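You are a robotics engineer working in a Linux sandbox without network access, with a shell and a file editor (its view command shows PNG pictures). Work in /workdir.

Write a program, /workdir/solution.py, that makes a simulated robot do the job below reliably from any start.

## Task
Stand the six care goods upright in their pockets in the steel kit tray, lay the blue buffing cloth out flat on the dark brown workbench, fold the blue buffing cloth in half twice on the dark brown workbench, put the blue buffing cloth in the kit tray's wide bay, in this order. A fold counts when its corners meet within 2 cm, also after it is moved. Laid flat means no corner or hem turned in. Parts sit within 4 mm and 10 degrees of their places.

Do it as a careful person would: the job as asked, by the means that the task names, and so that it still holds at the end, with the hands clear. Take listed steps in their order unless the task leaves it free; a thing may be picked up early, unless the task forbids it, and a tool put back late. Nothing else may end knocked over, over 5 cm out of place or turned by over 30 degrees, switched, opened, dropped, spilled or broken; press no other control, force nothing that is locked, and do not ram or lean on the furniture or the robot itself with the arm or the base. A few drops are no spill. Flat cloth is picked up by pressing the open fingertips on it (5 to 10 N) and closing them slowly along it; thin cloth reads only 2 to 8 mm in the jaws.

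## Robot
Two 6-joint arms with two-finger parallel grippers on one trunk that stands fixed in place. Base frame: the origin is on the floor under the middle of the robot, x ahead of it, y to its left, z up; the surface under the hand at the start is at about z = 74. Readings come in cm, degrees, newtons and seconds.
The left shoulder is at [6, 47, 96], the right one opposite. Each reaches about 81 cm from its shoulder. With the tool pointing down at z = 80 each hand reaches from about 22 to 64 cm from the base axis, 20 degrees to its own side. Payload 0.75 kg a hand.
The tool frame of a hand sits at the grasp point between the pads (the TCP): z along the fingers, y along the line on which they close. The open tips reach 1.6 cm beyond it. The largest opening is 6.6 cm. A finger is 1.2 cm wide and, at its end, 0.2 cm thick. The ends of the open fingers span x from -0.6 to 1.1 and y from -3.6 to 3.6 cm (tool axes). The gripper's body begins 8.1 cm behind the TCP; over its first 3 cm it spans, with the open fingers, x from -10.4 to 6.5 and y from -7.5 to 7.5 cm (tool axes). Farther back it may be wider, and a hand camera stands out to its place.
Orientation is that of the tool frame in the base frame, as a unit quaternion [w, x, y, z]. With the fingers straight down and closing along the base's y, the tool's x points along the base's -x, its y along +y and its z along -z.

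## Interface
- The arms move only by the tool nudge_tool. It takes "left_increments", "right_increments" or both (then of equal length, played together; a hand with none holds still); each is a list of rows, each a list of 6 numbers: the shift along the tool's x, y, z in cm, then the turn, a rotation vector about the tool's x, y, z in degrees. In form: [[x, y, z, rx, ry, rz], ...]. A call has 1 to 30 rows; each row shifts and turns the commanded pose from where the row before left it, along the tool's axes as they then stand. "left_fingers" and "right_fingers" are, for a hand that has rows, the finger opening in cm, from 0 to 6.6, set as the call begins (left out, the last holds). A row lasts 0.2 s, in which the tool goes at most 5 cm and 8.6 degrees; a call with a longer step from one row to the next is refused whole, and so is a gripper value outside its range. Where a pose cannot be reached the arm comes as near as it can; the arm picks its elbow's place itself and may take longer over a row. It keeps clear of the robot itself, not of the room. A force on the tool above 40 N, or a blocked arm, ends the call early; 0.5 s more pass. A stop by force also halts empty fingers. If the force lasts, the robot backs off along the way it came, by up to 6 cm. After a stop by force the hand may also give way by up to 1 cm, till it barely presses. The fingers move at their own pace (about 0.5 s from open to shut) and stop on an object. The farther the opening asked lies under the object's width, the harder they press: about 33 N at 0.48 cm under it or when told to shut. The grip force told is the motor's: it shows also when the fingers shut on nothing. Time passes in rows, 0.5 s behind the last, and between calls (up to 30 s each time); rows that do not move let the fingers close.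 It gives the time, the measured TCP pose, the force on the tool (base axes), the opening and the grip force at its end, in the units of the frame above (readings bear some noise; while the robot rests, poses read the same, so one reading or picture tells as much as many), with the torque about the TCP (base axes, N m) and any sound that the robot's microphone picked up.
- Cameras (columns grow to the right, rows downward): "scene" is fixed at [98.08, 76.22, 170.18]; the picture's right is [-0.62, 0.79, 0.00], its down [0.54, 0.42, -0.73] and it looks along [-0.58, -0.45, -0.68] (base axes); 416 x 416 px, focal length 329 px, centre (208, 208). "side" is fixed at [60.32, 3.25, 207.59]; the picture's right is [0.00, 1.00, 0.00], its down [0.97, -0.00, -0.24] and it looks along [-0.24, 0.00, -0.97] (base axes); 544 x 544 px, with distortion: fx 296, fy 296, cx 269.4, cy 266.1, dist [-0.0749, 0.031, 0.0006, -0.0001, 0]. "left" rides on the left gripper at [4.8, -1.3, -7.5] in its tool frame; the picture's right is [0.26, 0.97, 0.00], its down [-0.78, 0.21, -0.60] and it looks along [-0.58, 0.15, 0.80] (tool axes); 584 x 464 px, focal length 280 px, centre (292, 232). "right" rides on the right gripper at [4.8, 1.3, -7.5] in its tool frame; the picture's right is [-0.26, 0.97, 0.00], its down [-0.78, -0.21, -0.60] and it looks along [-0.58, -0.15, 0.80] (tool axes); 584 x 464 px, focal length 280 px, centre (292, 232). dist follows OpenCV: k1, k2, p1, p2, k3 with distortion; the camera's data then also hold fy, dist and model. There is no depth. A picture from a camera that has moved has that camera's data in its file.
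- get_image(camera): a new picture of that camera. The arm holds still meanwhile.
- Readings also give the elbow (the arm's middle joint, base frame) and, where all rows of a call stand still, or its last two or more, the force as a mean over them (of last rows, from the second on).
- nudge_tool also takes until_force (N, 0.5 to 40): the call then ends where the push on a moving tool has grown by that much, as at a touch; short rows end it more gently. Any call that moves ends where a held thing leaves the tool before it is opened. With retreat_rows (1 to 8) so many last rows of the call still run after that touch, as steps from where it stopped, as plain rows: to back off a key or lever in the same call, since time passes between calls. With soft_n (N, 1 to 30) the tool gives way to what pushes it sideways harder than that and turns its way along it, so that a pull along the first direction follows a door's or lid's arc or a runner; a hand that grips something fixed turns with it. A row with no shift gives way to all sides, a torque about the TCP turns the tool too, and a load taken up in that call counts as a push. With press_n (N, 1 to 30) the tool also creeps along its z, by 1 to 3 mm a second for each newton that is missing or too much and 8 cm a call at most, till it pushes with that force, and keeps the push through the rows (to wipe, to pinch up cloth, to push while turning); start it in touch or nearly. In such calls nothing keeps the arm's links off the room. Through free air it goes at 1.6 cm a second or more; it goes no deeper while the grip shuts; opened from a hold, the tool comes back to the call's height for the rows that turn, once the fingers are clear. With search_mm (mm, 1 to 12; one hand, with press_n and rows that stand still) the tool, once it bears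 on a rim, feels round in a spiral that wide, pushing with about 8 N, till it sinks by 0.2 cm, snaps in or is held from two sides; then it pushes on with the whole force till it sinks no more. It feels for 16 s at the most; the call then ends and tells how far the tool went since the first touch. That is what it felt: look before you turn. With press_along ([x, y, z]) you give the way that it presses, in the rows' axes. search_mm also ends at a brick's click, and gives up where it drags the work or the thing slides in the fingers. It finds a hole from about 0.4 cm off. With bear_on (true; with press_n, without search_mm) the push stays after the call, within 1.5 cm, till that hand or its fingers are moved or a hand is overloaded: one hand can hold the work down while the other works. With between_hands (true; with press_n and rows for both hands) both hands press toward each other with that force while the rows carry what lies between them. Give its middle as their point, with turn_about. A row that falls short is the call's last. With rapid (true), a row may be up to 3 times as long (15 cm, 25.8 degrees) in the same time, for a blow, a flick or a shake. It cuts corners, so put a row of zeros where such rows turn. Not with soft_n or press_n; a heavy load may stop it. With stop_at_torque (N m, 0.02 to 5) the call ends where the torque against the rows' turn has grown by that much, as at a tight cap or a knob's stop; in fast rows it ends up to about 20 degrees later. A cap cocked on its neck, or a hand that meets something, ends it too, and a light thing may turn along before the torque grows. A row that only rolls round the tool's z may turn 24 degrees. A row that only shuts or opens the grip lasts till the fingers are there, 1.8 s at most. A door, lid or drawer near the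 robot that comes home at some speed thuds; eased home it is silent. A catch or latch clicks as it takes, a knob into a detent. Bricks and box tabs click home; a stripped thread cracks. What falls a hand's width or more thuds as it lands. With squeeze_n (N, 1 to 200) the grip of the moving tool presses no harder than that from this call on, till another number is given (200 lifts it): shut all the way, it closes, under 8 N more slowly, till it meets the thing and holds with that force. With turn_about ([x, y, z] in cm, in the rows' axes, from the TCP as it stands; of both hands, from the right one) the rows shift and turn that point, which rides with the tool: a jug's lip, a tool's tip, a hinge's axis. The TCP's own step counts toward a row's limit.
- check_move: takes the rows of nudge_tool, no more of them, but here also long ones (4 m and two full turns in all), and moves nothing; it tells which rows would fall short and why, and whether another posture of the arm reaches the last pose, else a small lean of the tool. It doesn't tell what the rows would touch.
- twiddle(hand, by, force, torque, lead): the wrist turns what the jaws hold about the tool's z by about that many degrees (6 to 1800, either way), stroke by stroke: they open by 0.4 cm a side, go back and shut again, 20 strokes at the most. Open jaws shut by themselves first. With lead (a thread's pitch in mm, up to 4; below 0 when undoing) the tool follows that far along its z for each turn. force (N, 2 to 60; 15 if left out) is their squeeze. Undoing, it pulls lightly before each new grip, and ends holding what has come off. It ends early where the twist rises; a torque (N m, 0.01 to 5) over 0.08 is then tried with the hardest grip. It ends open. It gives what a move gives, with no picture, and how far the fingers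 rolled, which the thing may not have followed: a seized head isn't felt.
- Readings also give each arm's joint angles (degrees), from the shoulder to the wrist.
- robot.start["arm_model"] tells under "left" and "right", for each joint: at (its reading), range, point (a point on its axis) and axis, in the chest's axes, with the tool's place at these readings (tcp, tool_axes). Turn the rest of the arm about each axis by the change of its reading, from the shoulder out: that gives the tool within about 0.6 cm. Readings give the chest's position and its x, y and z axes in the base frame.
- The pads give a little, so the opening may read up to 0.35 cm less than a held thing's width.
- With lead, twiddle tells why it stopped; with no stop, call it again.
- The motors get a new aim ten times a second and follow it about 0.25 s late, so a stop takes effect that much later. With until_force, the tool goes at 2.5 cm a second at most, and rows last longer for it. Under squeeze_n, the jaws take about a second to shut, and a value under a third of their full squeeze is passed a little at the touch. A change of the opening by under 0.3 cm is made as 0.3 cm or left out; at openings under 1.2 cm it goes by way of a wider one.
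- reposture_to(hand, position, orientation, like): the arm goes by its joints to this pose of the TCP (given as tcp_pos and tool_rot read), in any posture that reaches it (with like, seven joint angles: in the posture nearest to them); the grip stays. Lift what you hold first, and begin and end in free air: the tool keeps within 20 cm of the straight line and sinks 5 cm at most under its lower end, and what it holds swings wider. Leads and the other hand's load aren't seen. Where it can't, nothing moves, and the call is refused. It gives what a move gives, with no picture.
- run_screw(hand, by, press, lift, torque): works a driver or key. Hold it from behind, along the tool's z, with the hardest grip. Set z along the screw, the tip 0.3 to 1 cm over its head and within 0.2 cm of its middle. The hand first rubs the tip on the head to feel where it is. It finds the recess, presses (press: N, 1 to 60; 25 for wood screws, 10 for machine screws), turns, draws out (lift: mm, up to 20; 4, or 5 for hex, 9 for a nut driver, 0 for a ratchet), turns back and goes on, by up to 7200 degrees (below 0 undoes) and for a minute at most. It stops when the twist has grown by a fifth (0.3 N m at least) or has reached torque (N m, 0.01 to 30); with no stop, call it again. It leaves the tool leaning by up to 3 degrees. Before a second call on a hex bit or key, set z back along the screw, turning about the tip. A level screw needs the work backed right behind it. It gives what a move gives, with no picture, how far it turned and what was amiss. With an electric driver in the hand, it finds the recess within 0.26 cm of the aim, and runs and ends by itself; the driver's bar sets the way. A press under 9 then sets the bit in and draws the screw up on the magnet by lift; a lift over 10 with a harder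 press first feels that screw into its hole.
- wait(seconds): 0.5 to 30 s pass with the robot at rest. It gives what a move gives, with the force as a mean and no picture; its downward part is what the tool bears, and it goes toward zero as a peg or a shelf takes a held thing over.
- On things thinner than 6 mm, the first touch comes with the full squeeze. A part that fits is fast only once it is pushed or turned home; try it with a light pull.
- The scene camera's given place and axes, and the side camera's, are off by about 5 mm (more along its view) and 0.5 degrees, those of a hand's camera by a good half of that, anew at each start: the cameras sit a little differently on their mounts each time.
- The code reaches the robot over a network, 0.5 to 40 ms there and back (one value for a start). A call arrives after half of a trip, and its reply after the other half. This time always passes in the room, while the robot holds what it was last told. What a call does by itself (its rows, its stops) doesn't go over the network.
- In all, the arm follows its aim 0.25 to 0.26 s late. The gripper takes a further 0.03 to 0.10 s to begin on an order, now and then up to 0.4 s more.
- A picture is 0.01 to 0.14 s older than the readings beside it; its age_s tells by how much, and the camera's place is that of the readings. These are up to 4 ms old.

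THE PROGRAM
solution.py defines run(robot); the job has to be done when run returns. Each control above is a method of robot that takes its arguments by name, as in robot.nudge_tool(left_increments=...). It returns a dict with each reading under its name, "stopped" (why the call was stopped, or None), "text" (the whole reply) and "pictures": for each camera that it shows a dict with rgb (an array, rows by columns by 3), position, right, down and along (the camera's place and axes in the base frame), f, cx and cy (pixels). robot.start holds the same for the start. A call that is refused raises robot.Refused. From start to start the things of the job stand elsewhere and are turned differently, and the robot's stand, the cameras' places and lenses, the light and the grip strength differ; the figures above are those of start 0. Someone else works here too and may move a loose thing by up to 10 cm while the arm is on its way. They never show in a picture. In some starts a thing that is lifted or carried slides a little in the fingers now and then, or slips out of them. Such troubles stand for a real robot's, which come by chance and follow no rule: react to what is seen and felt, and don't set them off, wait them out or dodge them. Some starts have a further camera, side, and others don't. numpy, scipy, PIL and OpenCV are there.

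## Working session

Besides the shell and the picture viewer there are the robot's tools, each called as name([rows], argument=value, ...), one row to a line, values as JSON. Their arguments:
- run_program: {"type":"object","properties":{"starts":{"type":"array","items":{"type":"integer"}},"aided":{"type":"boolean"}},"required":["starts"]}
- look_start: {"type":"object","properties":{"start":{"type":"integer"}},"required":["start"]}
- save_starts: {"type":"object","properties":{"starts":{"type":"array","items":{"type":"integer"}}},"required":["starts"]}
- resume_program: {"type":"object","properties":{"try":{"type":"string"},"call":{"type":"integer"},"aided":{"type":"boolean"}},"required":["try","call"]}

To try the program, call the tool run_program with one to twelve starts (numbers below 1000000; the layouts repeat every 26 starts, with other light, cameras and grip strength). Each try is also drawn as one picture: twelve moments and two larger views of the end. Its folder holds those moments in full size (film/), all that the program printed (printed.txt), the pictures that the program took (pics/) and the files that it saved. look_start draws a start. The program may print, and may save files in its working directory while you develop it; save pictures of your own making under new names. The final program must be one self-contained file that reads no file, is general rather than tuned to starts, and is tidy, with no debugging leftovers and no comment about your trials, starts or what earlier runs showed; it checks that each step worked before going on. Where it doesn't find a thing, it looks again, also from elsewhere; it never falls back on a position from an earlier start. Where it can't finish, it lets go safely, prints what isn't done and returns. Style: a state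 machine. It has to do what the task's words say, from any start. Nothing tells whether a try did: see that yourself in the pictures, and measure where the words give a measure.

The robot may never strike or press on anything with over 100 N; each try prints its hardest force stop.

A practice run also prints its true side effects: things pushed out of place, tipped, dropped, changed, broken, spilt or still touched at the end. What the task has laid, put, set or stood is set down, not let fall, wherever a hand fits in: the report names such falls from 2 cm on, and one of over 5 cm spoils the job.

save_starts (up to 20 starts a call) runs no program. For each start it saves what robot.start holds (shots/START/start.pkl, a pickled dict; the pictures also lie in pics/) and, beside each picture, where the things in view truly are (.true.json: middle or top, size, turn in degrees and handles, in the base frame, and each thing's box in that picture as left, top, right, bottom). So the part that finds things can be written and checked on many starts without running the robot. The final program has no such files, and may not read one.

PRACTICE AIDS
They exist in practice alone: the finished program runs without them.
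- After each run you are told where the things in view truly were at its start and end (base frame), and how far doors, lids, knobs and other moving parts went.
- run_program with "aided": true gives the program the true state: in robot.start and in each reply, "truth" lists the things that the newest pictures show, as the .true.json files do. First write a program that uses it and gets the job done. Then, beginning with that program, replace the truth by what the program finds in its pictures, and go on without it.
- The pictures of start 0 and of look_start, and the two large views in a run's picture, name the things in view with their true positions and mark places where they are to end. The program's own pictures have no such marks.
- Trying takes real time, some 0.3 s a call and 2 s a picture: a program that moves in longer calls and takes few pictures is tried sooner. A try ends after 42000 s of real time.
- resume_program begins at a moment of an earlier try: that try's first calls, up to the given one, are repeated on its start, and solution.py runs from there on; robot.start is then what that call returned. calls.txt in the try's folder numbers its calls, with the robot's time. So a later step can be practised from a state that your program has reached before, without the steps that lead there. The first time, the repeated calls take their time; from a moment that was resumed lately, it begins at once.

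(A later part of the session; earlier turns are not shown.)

```bash
cd /workdir; wc -l src/*.py; cat mk.sh; cat src/h_hold.py
```

```text
   181 src/a_base.py
   192 src/b_cam.py
   370 src/c_arm.py
   289 src/d_tray.py
    36 src/dev.py
    86 src/dev2.py
   125 src/dev3.py
   224 src/e_goods.py
   334 src/f_plan.py
   133 src/g_sheet.py
   276 src/h_hold.py
   272 src/i_lay.py
   384 src/j_job.py
   269 src/k_cloth.py
  3171 total
#!/bin/bash
cat "$@" > solution.py; python3 -c "import ast;ast.parse(open('solution.py').read())"


# ---------------------------------------------------------------- holding the cloth

FINGERTIP = vec(0.35, 0, TIP)
JOINT_SOFTNESS = vec(0.16, 0.16, 0.19, 0.5, 0.5, 0.5)
LEANS = np.arange(0.0, 72.0)
SPREAD = 4.0


def tips_at(point, R):
    return Pose(point - R @ FINGERTIP, R)


def lean_needed(arm, point, R, axis, reach):
    """The least turn of the tool about `axis` through its tips that brings the wrist within `reach`."""
    back = R @ (arm.model.wrist - FINGERTIP)
    along, angles = axis * (axis @ back), np.radians(LEANS)[:, None]
    wrists = point + along + (back - along) * np.cos(angles) + np.cross(axis, back) * np.sin(angles)
    wrists = arm.base_fault(arm.errors).local(wrists)
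    bent = arm.model.posture(wrists)[:, 1] - arm.errors[1] < arm.model.limits[1, 1] - 2.5
    easy = bent & (np.linalg.norm(wrists - arm.shoulder, axis=1) < reach)
    return LEANS[easy.argmax() if easy.any() else -1]


def reaching(arm, point, R):
    """The tool with its tips at the point and axes R, leaning away from its shoulder as far as it has to."""
    axis = np.cross(unit(flat(point - arm.shoulder)), UP)
    return tips_at(point, turn(lean_needed(arm, point, R, axis, 57.0) * axis) @ R)


@functools.lru_cache(maxsize=None)
def gripper_tree():
    return spatial.cKDTree(gripper_cloud(SPREAD))


def arms_apart(joints):
    """The gap between the arms at the given joint angles."""
    if len(joints) < 2:
        return np.inf
    tools = [arm.tool_at(q) for arm, q in joints.items()]
    limbs = [np.linspace(tool.apply(arm.model.wrist), arm.model.chain(q + arm.errors[:6])[1][2], 7)
             for tool, (arm, q) in zip(tools, joints.items())]
    hands = gripper_tree().query(tools[0].local(tools[1].apply(gripper_cloud(SPREAD))))[0].min()
    forearms = [gripper_tree().query(tool.local(limb))[0].min() - 5.5 for tool, limb in zip(tools, limbs[::-1])]
    return min(hands, *forearms, spatial.distance.cdist(*limbs).min() - 11)


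def passage(world, joints, stages, room=0.3):
    """The arms' joints after they have gone from `joints` through stages of poses, or None if they cannot."""
    joints = dict(joints)
    for stage in stages:
        for arm, pose in zip(joints, stage):
            path = arm.line([pose], 3.0, seed=joints[arm])
            if path is None or any(q[4] < 10 or abs(q[5]) > 172 for q in path):
                WHY['joints ' + arm.side] += 1
                return None
            if world.gaps(pose.apply(gripper_cloud(3.0)))[1:].min() < room:
                WHY['room %s %d' % (arm.side, world.gaps(pose.apply(gripper_cloud(3.0)))[1:].argmin())] += 1
                return None
            joints[arm] = path[-1]
        if arms_apart(joints) < 1.5:
            WHY['apart'] += 1
            return None
    return joints


class Pinch:
    """How a hand sets its open fingertips on the cloth round a point, with its camera facing `yaw`."""

    def __init__(self, arm, point, yaw, eye_distance=18.0):
        self.arm, self.point, self.yaw, self.eye_distance = arm, on_bench(point), yaw, eye_distance
        self.level, ahead = pointing_down(yaw), direction(yaw)
        axis = np.cross(ahead * np.sign(ahead @ (self.point - arm.shoulder)), UP)
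        self.lean = lean_needed(arm, self.point, self.level, axis, 57.5)
        R = turn(self.lean * axis) @ self.level
        edge = vec(0.5 * np.clip(-R[2, 0] / 0.15, -1, 1), 0, 0)
        self.tool = Pose(self.point + 0.2 * UP - R @ (FINGERTIP + edge), R)
        self.lookout = Pose(self.point - R @ arm.mount.apply(eye_distance * unit((0, -0.4, 1))), R)
        self.lookout = self.lookout.shifted(max(BENCH + 8 - self.lookout.apply(FINGERTIP)[2], 0) * UP)
        self.joints = arm.joints_for(self.tool, np.zeros(6))
        self.lookout_joints = None if self.joints is None else arm.joints_for(self.lookout, self.joints)

    def shifted(self, shift):
        return Pinch(self.arm, self.point + shift, self.yaw, self.eye_distance)

    def pressing(self, force):
        """Joints at which the fingertips bear down with about that force."""
        return self.joints - 0.46 * force * JOINT_SOFTNESS * self.arm.model.jacobian(self.joints)[1][2]

    def cost(self, world):
        """How awkward the pinch is; infinite where the hand does not reach or fit."""
        if self.lookout_joints is None or self.lean > 48 or abs(self.joints[5]) > 165 or self.joints[4] < 12:
            return np.inf
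        gap = min(world.gaps(tool.apply(gripper_cloud(opening)))[1:].min()
                  for tool, opening in ((self.tool, SPREAD), (self.lookout, OPEN)))
        if min(gap, self.tool.apply(GRIPPER[-8:])[:, 2].min() - BENCH - 1) < 0.6:
            return np.inf
        return (self.lean / 25) ** 2 + max(2.5 - gap, 0) + max(abs(self.joints[5]) - 90, 0) / 60


class Carry:
    """One or two hands that carry the cloth together, to stations: their middle's x, y and z, their turn and their span."""

    def __init__(self, pinches):
        self.pinches, self.arms = pinches, [pinch.arm for pinch in pinches]
        self.middle = np.mean([pinch.point for pinch in pinches], axis=0)
        self.line = pinches[0].point - pinches[-1].point
        self.station = vec(*self.middle[:2], BENCH + 2.2, 0, norm(self.line))

    def tips(self, station):
        return [station[:3] + about_z(station[3]) @ unit(pinch.point - self.middle) * station[4] / 2 for pinch in self.pinches]

    def stages(self, stations, step=4.0):
        """The tools' poses on the way through the stations."""
        fine = [self.station]
        for end in stations:
            change = np.abs(end - fine[-1])
            fine += list(np.linspace(fine[-1], end, int(max(norm(change[:3]), change[3] / 3, change[4] / 2) / step) + 2)[1:])
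        return [[reaching(pinch.arm, tip, about_z(station[3]) @ pinch.level) for pinch, tip in zip(self.pinches, self.tips(station))]
                for station in fine[1:]]

    def passable(self, world, stations):
        return passage(world, {pinch.arm: pinch.joints for pinch in self.pinches}, self.stages(stations, 6.0)) is not None


class FaceGrip:
    """How a hand takes all the layers of a folded cloth at an open corner, `inset` from its `side`.

    A stroke raises the end into an arch. The hand then lies over, slides its lower finger in under the arch and shuts."""

    ROLL, GAPE = 50.0, 4.2

    def __init__(self, arm, corner, inward, side, inset, facing, askew):
        self.arm, self.corner, self.inward, self.side, self.inset = arm, corner, inward, side, inset
        self.facing, self.askew = facing, askew
        self.hem = corner - inset * side
        self.stroke = Pinch(arm, self.hem + 1.4 * inward, heading(inward), 20.0)
        self.level = pointing_down(heading(inward) + askew + facing)
        self.axis = np.cross(about_z(askew) @ inward, UP)

    def shifted(self, shift):
        return FaceGrip(self.arm, self.corner + shift, self.inward, self.side, self.inset, self.facing, self.askew)

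    def pose(self, point, roll, spin=0.0):
        """The tool with its tips at a point, lying over by `roll` and turned about the vertical by `spin`."""
        return reaching(self.arm, point, about_z(spin) @ turn(roll * self.axis) @ self.level)

    def lower_tip(self, depth, height, opening=GAPE):
        """The tool lying over with its lower fingertip so far inside the hem and above the bench."""
        R = turn(self.ROLL * self.axis) @ self.level
        tip = self.hem + depth * about_z(self.askew) @ self.inward + height * UP
        return Pose(tip - R @ (FINGERTIP + vec(0, -np.sign(R[2, 1]) * opening / 2, 0)), R)

    def lying_over(self):
        turned = reaching(self.arm, self.hem - 3 * self.inward + 5 * UP, turn(0.5 * self.ROLL * self.axis) @ self.level)
        return [turned, self.lower_tip(-2.2, 1.5), self.lower_tip(-1.6, 0.5)]

    def sliding_in(self):
        return [self.lower_tip(-1.1, -0.1), self.lower_tip(0.8, -0.1), self.lower_tip(2.1, 0.9)]

    def shut(self):
        return self.lower_tip(2.1, 1.2, 0)

    def joints_when_shut(self, world):
        """The joints at the end of the grip, or None if the hand does not reach or fit on the way there."""
        if not np.isfinite(self.stroke.cost(world)):
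            WHY['stroke ' + self.arm.side] += 1
            return None
        poses = [self.stroke.tool.shifted(3 * UP), *self.lying_over(), *self.sliding_in(), self.shut()]
        return passage(world, {self.arm: self.stroke.joints}, [[pose] for pose in poses], 1.0)


class Hands:
    """What the hands do with the cloth."""

    def __init__(self, body):
        self.body = body
        self.taken_at = {}

    def sight(self, sheet, pinch, point, radius):
        """Bring the open hand above a pinch. Returns how far from its charted place the hand sees the cloth round a point."""
        body, arm = self.body, pinch.arm
        body.rise(arm, 82)
        body.travel(arm, pinch.lookout_joints, 86, OPEN)
        shift = sheet.offset(body.look(arm), point, radius)
        if shift is None:
            raise Trouble("the cloth does not lie as it was seen")
        return shift

    def press(self, pinch, opening, force):
        body, arm = self.body, pinch.arm
        if pinch.joints is None:
            raise Trouble("the %s hand does not reach the cloth" % arm.side)
        body.move(arm, [pinch.tool.shifted(4 * UP), pinch.tool.shifted(1.2 * UP)], 2.5, opening)
        body.settle([arm], 0.22)
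        body.follow({arm: np.linspace(arm.goal, pinch.pressing(force), 5)[1:]}, free=False)
        P('  pressed', arm.side, 'lean', pinch.lean, (arm.tool.p - pinch.tool.p).round(1), 'F', arm.force[2])

    def pinch(self, pinch):
        """Press the open fingertips on the cloth, shut them slowly and lift it a little."""
        body, arm = self.body, pinch.arm
        for force in (8, 10, 6):
            self.press(pinch, SPREAD, force)
            for opening in (3.0, 2.0, 0.0):
                body.set_fingers([arm], opening, squeeze_n=60)
            self.taken_at[arm] = pinch.tool
            body.move(arm, [pinch.tool.shifted(2 * UP)], 1.0, 0.0, free=False)
            P('  pinched', arm.side, arm.opening)
            if self.holding(arm):
                return
        raise Trouble("the %s hand does not get hold of the cloth" % arm.side)

    def take_by_faces(self, grip, strokes):
        """Arch the end, slide a finger in under it and shut."""
        body, arm = self.body, grip.arm
        for _ in range(strokes):
            self.press(grip.stroke, OPEN, 5.5)
            body.set_fingers([arm], 3.3, squeeze_n=200)
            body.move(arm, [grip.stroke.tool.shifted(1.3 * UP)], 1.0, 3.8, free=False)
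        body.move(arm, [grip.stroke.tool.shifted(3.5 * UP)], 1.5, OPEN, free=False)
        body.move(arm, grip.lying_over(), 2.5, grip.GAPE)
        body.settle([arm], 0.2)
        CLOTH('arch', grip)
        body.move(arm, grip.sliding_in(), 0.6, free=False)
        CLOTH('in', grip)
        body.follow({arm: arm.line([grip.shut()], 1.0, 3)}, 0.0, free=False)
        self.taken_at[arm] = grip.shut()
        CLOTH('shut %.2f' % arm.opening, grip)

    def holding(self, arm, least=0.08):
        return arm in self.taken_at and least < arm.opening < 2.0

    def carry(self, carry, stations, step=2.5):
        self.body.move_both(dict(zip(carry.arms, zip(*carry.stages(stations)))), step, free=False)
        carry.station = stations[-1]
        if not all(self.holding(arm) for arm in carry.arms):
            raise Trouble("the cloth has left the fingers")

    def stretch(self, carry, step, most):
        """Part the hands until the cloth between them holds them back; returns their span then."""
        while True:
            span = norm(np.subtract(*[arm.tool.apply(FINGERTIP) for arm in carry.arms]))
            P('  span %.1f lag %.2f' % (span, carry.station[4] - span))
            if carry.station[4] - span > 0.75 or carry.station[4] + step > most:
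                return span
            self.carry(carry, [carry.station + vec(0, 0, 0, 0, step)])

    def let_go(self, carry, opening):
        """Open the fingers and draw them up and away."""
        self.body.set_fingers(carry.arms, opening)
        self.taken_at.clear()
        paths = {}
        for arm, tip in zip(carry.arms, carry.tips(carry.station)):
            tool, away = arm.tool_at(arm.goal), unit(flat(arm.shoulder - tip))
            paths[arm] = [tool.shifted(3 * UP + away), tool.shifted(10 * UP + 5 * away)]
        self.body.move_both(paths, 1.5, free=False)

    def put_back(self):
        """Lower what the hands hold to where they took it, let go, and rise."""
        body = self.body
        tools = {arm: tool for arm, tool in self.taken_at.items() if self.holding(arm, 0.02)}
        if tools:
            above = lambda arm: tools[arm].shifted(max(arm.tool.p[2] - tools[arm].p[2], 2) * UP)
            far = [arm for arm in tools if norm(flat(arm.tool.p - tools[arm].p)) > 8]
            if far and len(tools) == 1:
                body.rise(far[0], BENCH + 29)
            for stage in (above, lambda arm: tools[arm].shifted(0.8 * UP)):
                goals = {arm: arm.joints_for(stage(arm), np.zeros(6)) for arm in tools}
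                if all(q is not None for q in goals.values()):
                    count = max(len(arm.sweep(q)) for arm, q in goals.items())
                    body.follow({arm: np.linspace(arm.goal, q, 2 * count + 1)[1:] for arm, q in goals.items()}, free=False)
        body.set_fingers(body.arms, SPREAD, squeeze_n=200)
        self.taken_at.clear()
        for arm in body.arms:
            body.rise(arm)
```

```bash
cd /workdir; cat src/k_cloth.py
```

```text
class ClothJob(Machine):
    """Lays the cloth out flat, folds it twice and puts it in the tray's bay, looking at it after each step."""

    def __init__(self, job):
        super().__init__()
        self.job, self.body, self.world = job, job.body, job.world
        self.left, self.right = self.arms = job.body.arms
        self.hands = Hands(job.body)
        self.lookouts, self.sheet, self.done = [], None, []
        self.expected = CLOTH_POINTS[::8, ::8][self.world.to_cloth[::8, ::8] < 2]
        self.open_side = self.open_end = np.zeros(3)

    # looking

    def find_lookouts(self):
        """Joints at which either hand looks down on the bench from high above, each with the view that it would have."""
        self.body.set_fingers(self.arms, OPEN, squeeze_n=200)
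        for arm in self.arms:
            blank = self.body.look(arm)
            for x, y, yaw, lean in itertools.product(range(26, 60, 8), range(-25, 66, 10), (0, -90), (0, 18)):
                q = arm.joints_for(Pose((x, y * arm.sign, 106), pointing_down(yaw * arm.sign, lean)), np.zeros(6))
                if q is not None:
                    view = copy.copy(blank)
                    view.pose = arm.camera_at(q)[0]
                    self.lookouts.append((arm, q, view))

    def survey(self, wanted):
        """Look from above until the wanted points and the cloth's whole outline are charted. Returns the views."""
        sheet, views = Sheet(self.world), []
        for _ in range(12):
            groups = [wanted] if sheet.outline is None else [wanted, sheet.outline[::8], sheet.unseen()[::4]]
            points = np.vstack(groups)
            lacking = lambda shown: over(1, shown / 0.013)
            before = lacking(on_chart(sheet.sharpness, points))
            gains = [over(before, lacking(sharpness(view, points))).sum() * (1 - norm(arm.tool.p - view.pose.p) / 200)
                     for arm, _, view in self.lookouts]
            if max(gains) < (0.5 if len(sheet.unseen()) else 2 + 0.02 * len(wanted)):
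                break
            arm, q, _ = self.lookouts[int(np.argmax(gains))]
            self.body.park(self.body.other(arm))
            self.body.rise(arm)
            self.body.travel(arm, q, fingers=OPEN)
            views.append(self.body.look(arm))
            sheet.add(views[-1])
        self.sheet = sheet
        return views

    def chart_bench(self):
        """Find the cloth, and where the bench has room for it."""
        if not self.lookouts:
            self.find_lookouts()
        self.job.locate_tray()
        wanted = box_points(np.arange(20, 74, 2.5), np.arange(-58, max(self.world.tray.p[1], 20) + 15 * self.attempts["search"], 2.5), (BENCH,))
        views = self.survey(wanted)
        if self.sheet.outline is None:
            if not self.attempt("search", 3):
                return None
            return self.chart_bench
        self.world.chart_room(views, self.sheet.mask > 0)
        return self.decide

    def inspect(self):
        self.survey(self.expected)
        return self.chart_bench if self.sheet.outline is None else self.decide

    def lies_as(self, size, off, dent):
        """Whether the cloth fills a rectangle of about that size."""
        strays = self.sheet.strays(size)
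        P('  shape', self.sheet.rectangle()[1], np.round(strays, 2))
        return strays[0] < off and strays[1] < dent

    def decide(self):
        """Go on from the last step whose result the bench shows."""
        self.expected = CLOTH_POINTS[::8, ::8][self.sheet.depth[::8, ::8] > -1]
        CLOTH('decide')
        SHOW(self)
        if self.lies_as(vec(WIDTH, LENGTH), 0.9, 0.8):
            self.done = ["flat"]
            return self.fold_once
        if self.done[-1:] == ["first fold"] and self.lies_as(vec(WIDTH / 2, LENGTH), 1.5, 1.5):
            return self.fold_again
        if self.done[-1:] == ["second fold"] and self.lies_as(vec(WIDTH / 2, LENGTH / 2), 1.8, 2.0):
            return self.stow
        folded_twice, self.done = len(self.done) > 2, []
        return self.pull if folded_twice else self.spread

    def expect(self, lay, depth, length):
        self.expected = lay.frame.apply(box_points(*[np.arange(-size / 2, size / 2, 2.0) for size in (depth, length)], (0,)))

    def make_room(self, state):
        """The hands cannot go on where the cloth lies: begin again with `state`, and shun that place."""
        P('TROUBLE cramped', self.sheet.rectangle()[0].p)
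        self.world.cramped.append(self.sheet.rectangle()[0].p)
        self.done = []
        return state

    # laying it flat

    def take(self, carry, marks, radius):
        """Pinch the cloth with each hand in turn, after a close look at it round a mark. Returns the carry as it is held."""
        pinches = {}
        order = sorted(zip(carry.pinches, marks), key=lambda pair: norm(pair[0].arm.tool.p - pair[0].point))
        self.body.park(self.body.other(order[0][0].arm))
        for pinch, mark in order:
            pinches[pinch.arm] = pinch.shifted(self.hands.sight(self.sheet, pinch, mark, radius))
            self.hands.pinch(pinches[pinch.arm])
        return Carry([pinches[arm] for arm in carry.arms])

    def spread(self):
        """Take the cloth by a long hem if one shows, else by its far ends; stretch it and lay it down trailing."""
        if not self.attempt("spread", 24):
            return None
        world, sheet, hands = self.world, self.sheet, self.hands
        hems = long_hems(sheet) if sheet.area > 0.36 * LENGTH * WIDTH else []
        options = [(ends, True) for doubt, *ends in hems[:3] if doubt < 7] + [(far_ends(sheet), False)]
        P('SPREAD area %.0f' % sheet.area, [(round(d, 1), a[:2].round(), b[:2].round()) for d, a, b in hems[:4]])
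        self.open_side = np.zeros(3)
        plan = next(filter(None, (plan_spreading(world, self.arms, sheet, *option) for option in options)), None)
        if plan is None:
            return self.make_room(self.pull)
        P(' plan', plan.ends[0][:2], plan.ends[1][:2], [(p.point[:2], round(p.yaw), p.lean) for p in plan.carry.pinches], 'lay', plan.lay.frame.p[:2], round(heading(plan.lay.frame.R[:, 0])), plan.lay.way, 'hang', plan.lay.hang, 'cost %.1f' % plan.lay.cost)
        carry = self.take(plan.carry, plan.ends, 6.0)
        self.expect(plan.lay, plan.lay.hang + 2, plan.most + 3)
        hands.carry(carry, plan.lay.lifting(carry, plan.least))
        span = hands.stretch(carry, 1.2 if plan.most - plan.least < 10 else 2.2, plan.most)
        hands.carry(carry, [carry.station + vec(0, 0, 0, 0, span - carry.station[4])])
        self.body.wait(1.0)
        CLOTH('hang')
        hands.carry(carry, plan.lay.lowering(carry, span, 1.6), 2.0)
        hands.let_go(carry, 4.5)
        return self.inspect

    def pull(self):
        """Take the cloth at one end and draw it out long on the open bench."""
        if not self.attempt("pull", 6):
            return None
        sheet, hands = self.sheet, self.hands
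        middle = sheet.outline.mean(0)
        places = sorted(far_ends(sheet) + [tip.place for tip in sheet.tips()],
                        key=lambda place: -norm(place - middle) - (place - middle) @ (self.open_side + self.open_end))
        self.open_side = self.open_end = np.zeros(3)
        plan = plan_pulling(self.world, self.arms, sheet, places + [middle])
        if plan is None:
            raise Trouble("neither hand reaches the cloth")
        P('PULL', plan.ends, plan.carry.arms[0].side, plan.lay.frame.p[:2], plan.lay.way)
        carry = self.take(plan.carry, plan.ends, 6.0)
        self.expect(plan.lay, 40, 24)
        hands.carry(carry, high_lifting(carry, plan.lay))
        hands.carry(carry, plan.lay.lowering(carry, 0), 2.0)
        hands.let_go(carry, 4.5)
        return self.inspect

    # folding it and putting it away

    def fold_once(self):
        """Lift the cloth by the middles of its short hems, so that its halves hang together, and lay it down as a strip."""
        if not self.attempt("first fold", 8):
            return None
        plan = plan_first_fold(self.world, self.arms, self.sheet)
        if plan is None:
            return self.make_room(self.spread)
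        middles, carry, lay = plan
        P('FOLD1', [(p.point[:2], round(p.yaw), p.lean) for p in carry.pinches], 'lay', lay.frame.p[:2], round(heading(lay.frame.R[:, 0])), lay.way, 'cost %.1f' % lay.cost)
        carry = self.take(carry, middles, 17.0)
        span = carry.station[4]
        self.expect(lay, WIDTH / 2 + 3, LENGTH + 3)
        self.hands.carry(carry, lay.lifting(carry, span))
        self.body.wait(1.0)
        CLOTH('hang')
        self.hands.carry(carry, lay.lowering(carry, span), 2.0)
        self.hands.let_go(carry, 3.0)
        self.done.append("first fold")
        self.open_side = -lay.way * lay.frame.R[:, 0]
        return self.inspect

    def grip_faces(self, grip, thickness):
        """Take a folded cloth by its faces, and check by the fingers' opening that no layer is left out."""
        self.body.park(self.body.other(grip.arm))
        grip = grip.shifted(self.hands.sight(self.sheet, grip.stroke, grip.corner, 6.0))
        self.hands.take_by_faces(grip, 1)
        if not self.hands.holding(grip.arm, thickness):
            self.body.follow({grip.arm: grip.arm.line([grip.sliding_in()[-1]], 1.0, 3)}, grip.GAPE, free=False)
            self.body.move(grip.arm, [grip.lower_tip(-2.2, 1.2), grip.lying_over()[0]], 1.0, free=False)
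            raise Trouble("the fingers do not hold all the layers")
        return grip

    def fold_again(self):
        """Take the strip's right end by its faces and turn it over onto the left end."""
        if not self.attempt("second fold", 12):
            return None
        body, sheet, arm = self.body, self.sheet, self.right
        frame = sheet.rectangle()[0]
        far = np.sign(frame.R[:, 0] @ self.open_side)
        side, corners = far * frame.R[:, 0], [sheet.corner(far, left)[0] for left in (-1, 1)]
        grip = plan_second_fold(self.world, arm, corners, side)
        if grip is None:
            return self.make_room(self.spread)
        P('FOLD2', corners[0][:2], corners[1][:2], grip.facing, grip.askew, grip.stroke.lean)
        body.park(self.left)
        for q in itertools.islice(arm.viewpoints(corners[1], (20, 24, 28), 81), 1):
            body.travel(arm, q, 86, OPEN)
            shift = sheet.offset(body.look(arm), corners[1], 6.0)
            if shift is None:
                raise Trouble("the cloth does not lie as it was seen")
            corners[1] = corners[1] + shift
        grip = self.grip_faces(grip, 0.195)
        poses = folding_over(grip, corners[1])
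        body.move(arm, poses[:5], 2.0, free=False)
        CLOTH('mid', grip)
        body.move(arm, poses[5:], 2.0, free=False)
        P('  end roll', np.degrees(np.arcsin(arm.tool.R[:, 2] @ grip.inward)))
        CLOTH('down', grip)
        body.follow({arm: arm.line([poses[-1].shifted(0.5 * UP)], 1.0, 2)}, 2.0, free=False)
        self.hands.taken_at.clear()
        body.move(arm, leaving(grip, poses[-1], grip.inward), 1.5, free=False)
        CLOTH('free', grip)
        self.done.append("second fold")
        self.open_end = grip.inward
        self.expected = self.expected[(self.expected - frame.p) @ grip.inward > -2]
        return self.inspect

    def stow(self):
        """Take the folded cloth by its faces near its open corner and lay it in the bay."""
        if not self.attempt("stow", 10):
            return None
        body, sheet, world, arm = self.body, self.sheet, self.world, self.left
        self.job.locate_tray()
        frame, size = sheet.rectangle()
        far, left = np.sign(frame.R[:, 0] @ self.open_side), np.sign(frame.R[:, 1] @ self.open_end)
        plan = plan_stowing_cloth(world, arm, sheet.corner(far, left)[0], -left * frame.R[:, 1], far * frame.R[:, 0], size, 5.2)
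        if plan is None:
            return self.make_room(self.pull)
        P('STOW', plan[0].corner[:2], plan[0].facing, plan[0].askew, plan[0].stroke.lean, 'way', plan[1], size)
        grip = self.grip_faces(plan[0], 0.345)
        carrying, laying, withdrawing = stowing(world, grip, size, plan[1])
        body.move(arm, carrying, 2.5, free=False)
        body.wait(1.0)
        CLOTH('hang')
        body.move(arm, laying, 2.0, free=False)
        CLOTH('down')
        body.follow({arm: arm.line([laying[-1].shifted(0.5 * UP)], 1.0, 2)}, 2.0, free=False)
        self.hands.taken_at.clear()
        body.move(arm, withdrawing, 1.5, free=False)
        self.done.append("bay")
        return self.check_bay

    def check_bay(self):
        self.job.locate_tray()
        CLOTH('FINAL')
        EXTRA(self, self.world.tray.apply((BAY, 0, FLOOR)))
        return None

    def recover(self, state, trouble):
        P('TROUBLE', state.__name__, trouble)
        return self.back_off if self.attempt("trouble", 20) else None

    def back_off(self):
        self.hands.put_back()
        return self.inspect


def run(robot):
    job = Job(robot)
    job.run(job.wake)
    cloth = ClothJob(job)
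    cloth.run(cloth.chart_bench)
    job.finish()
```

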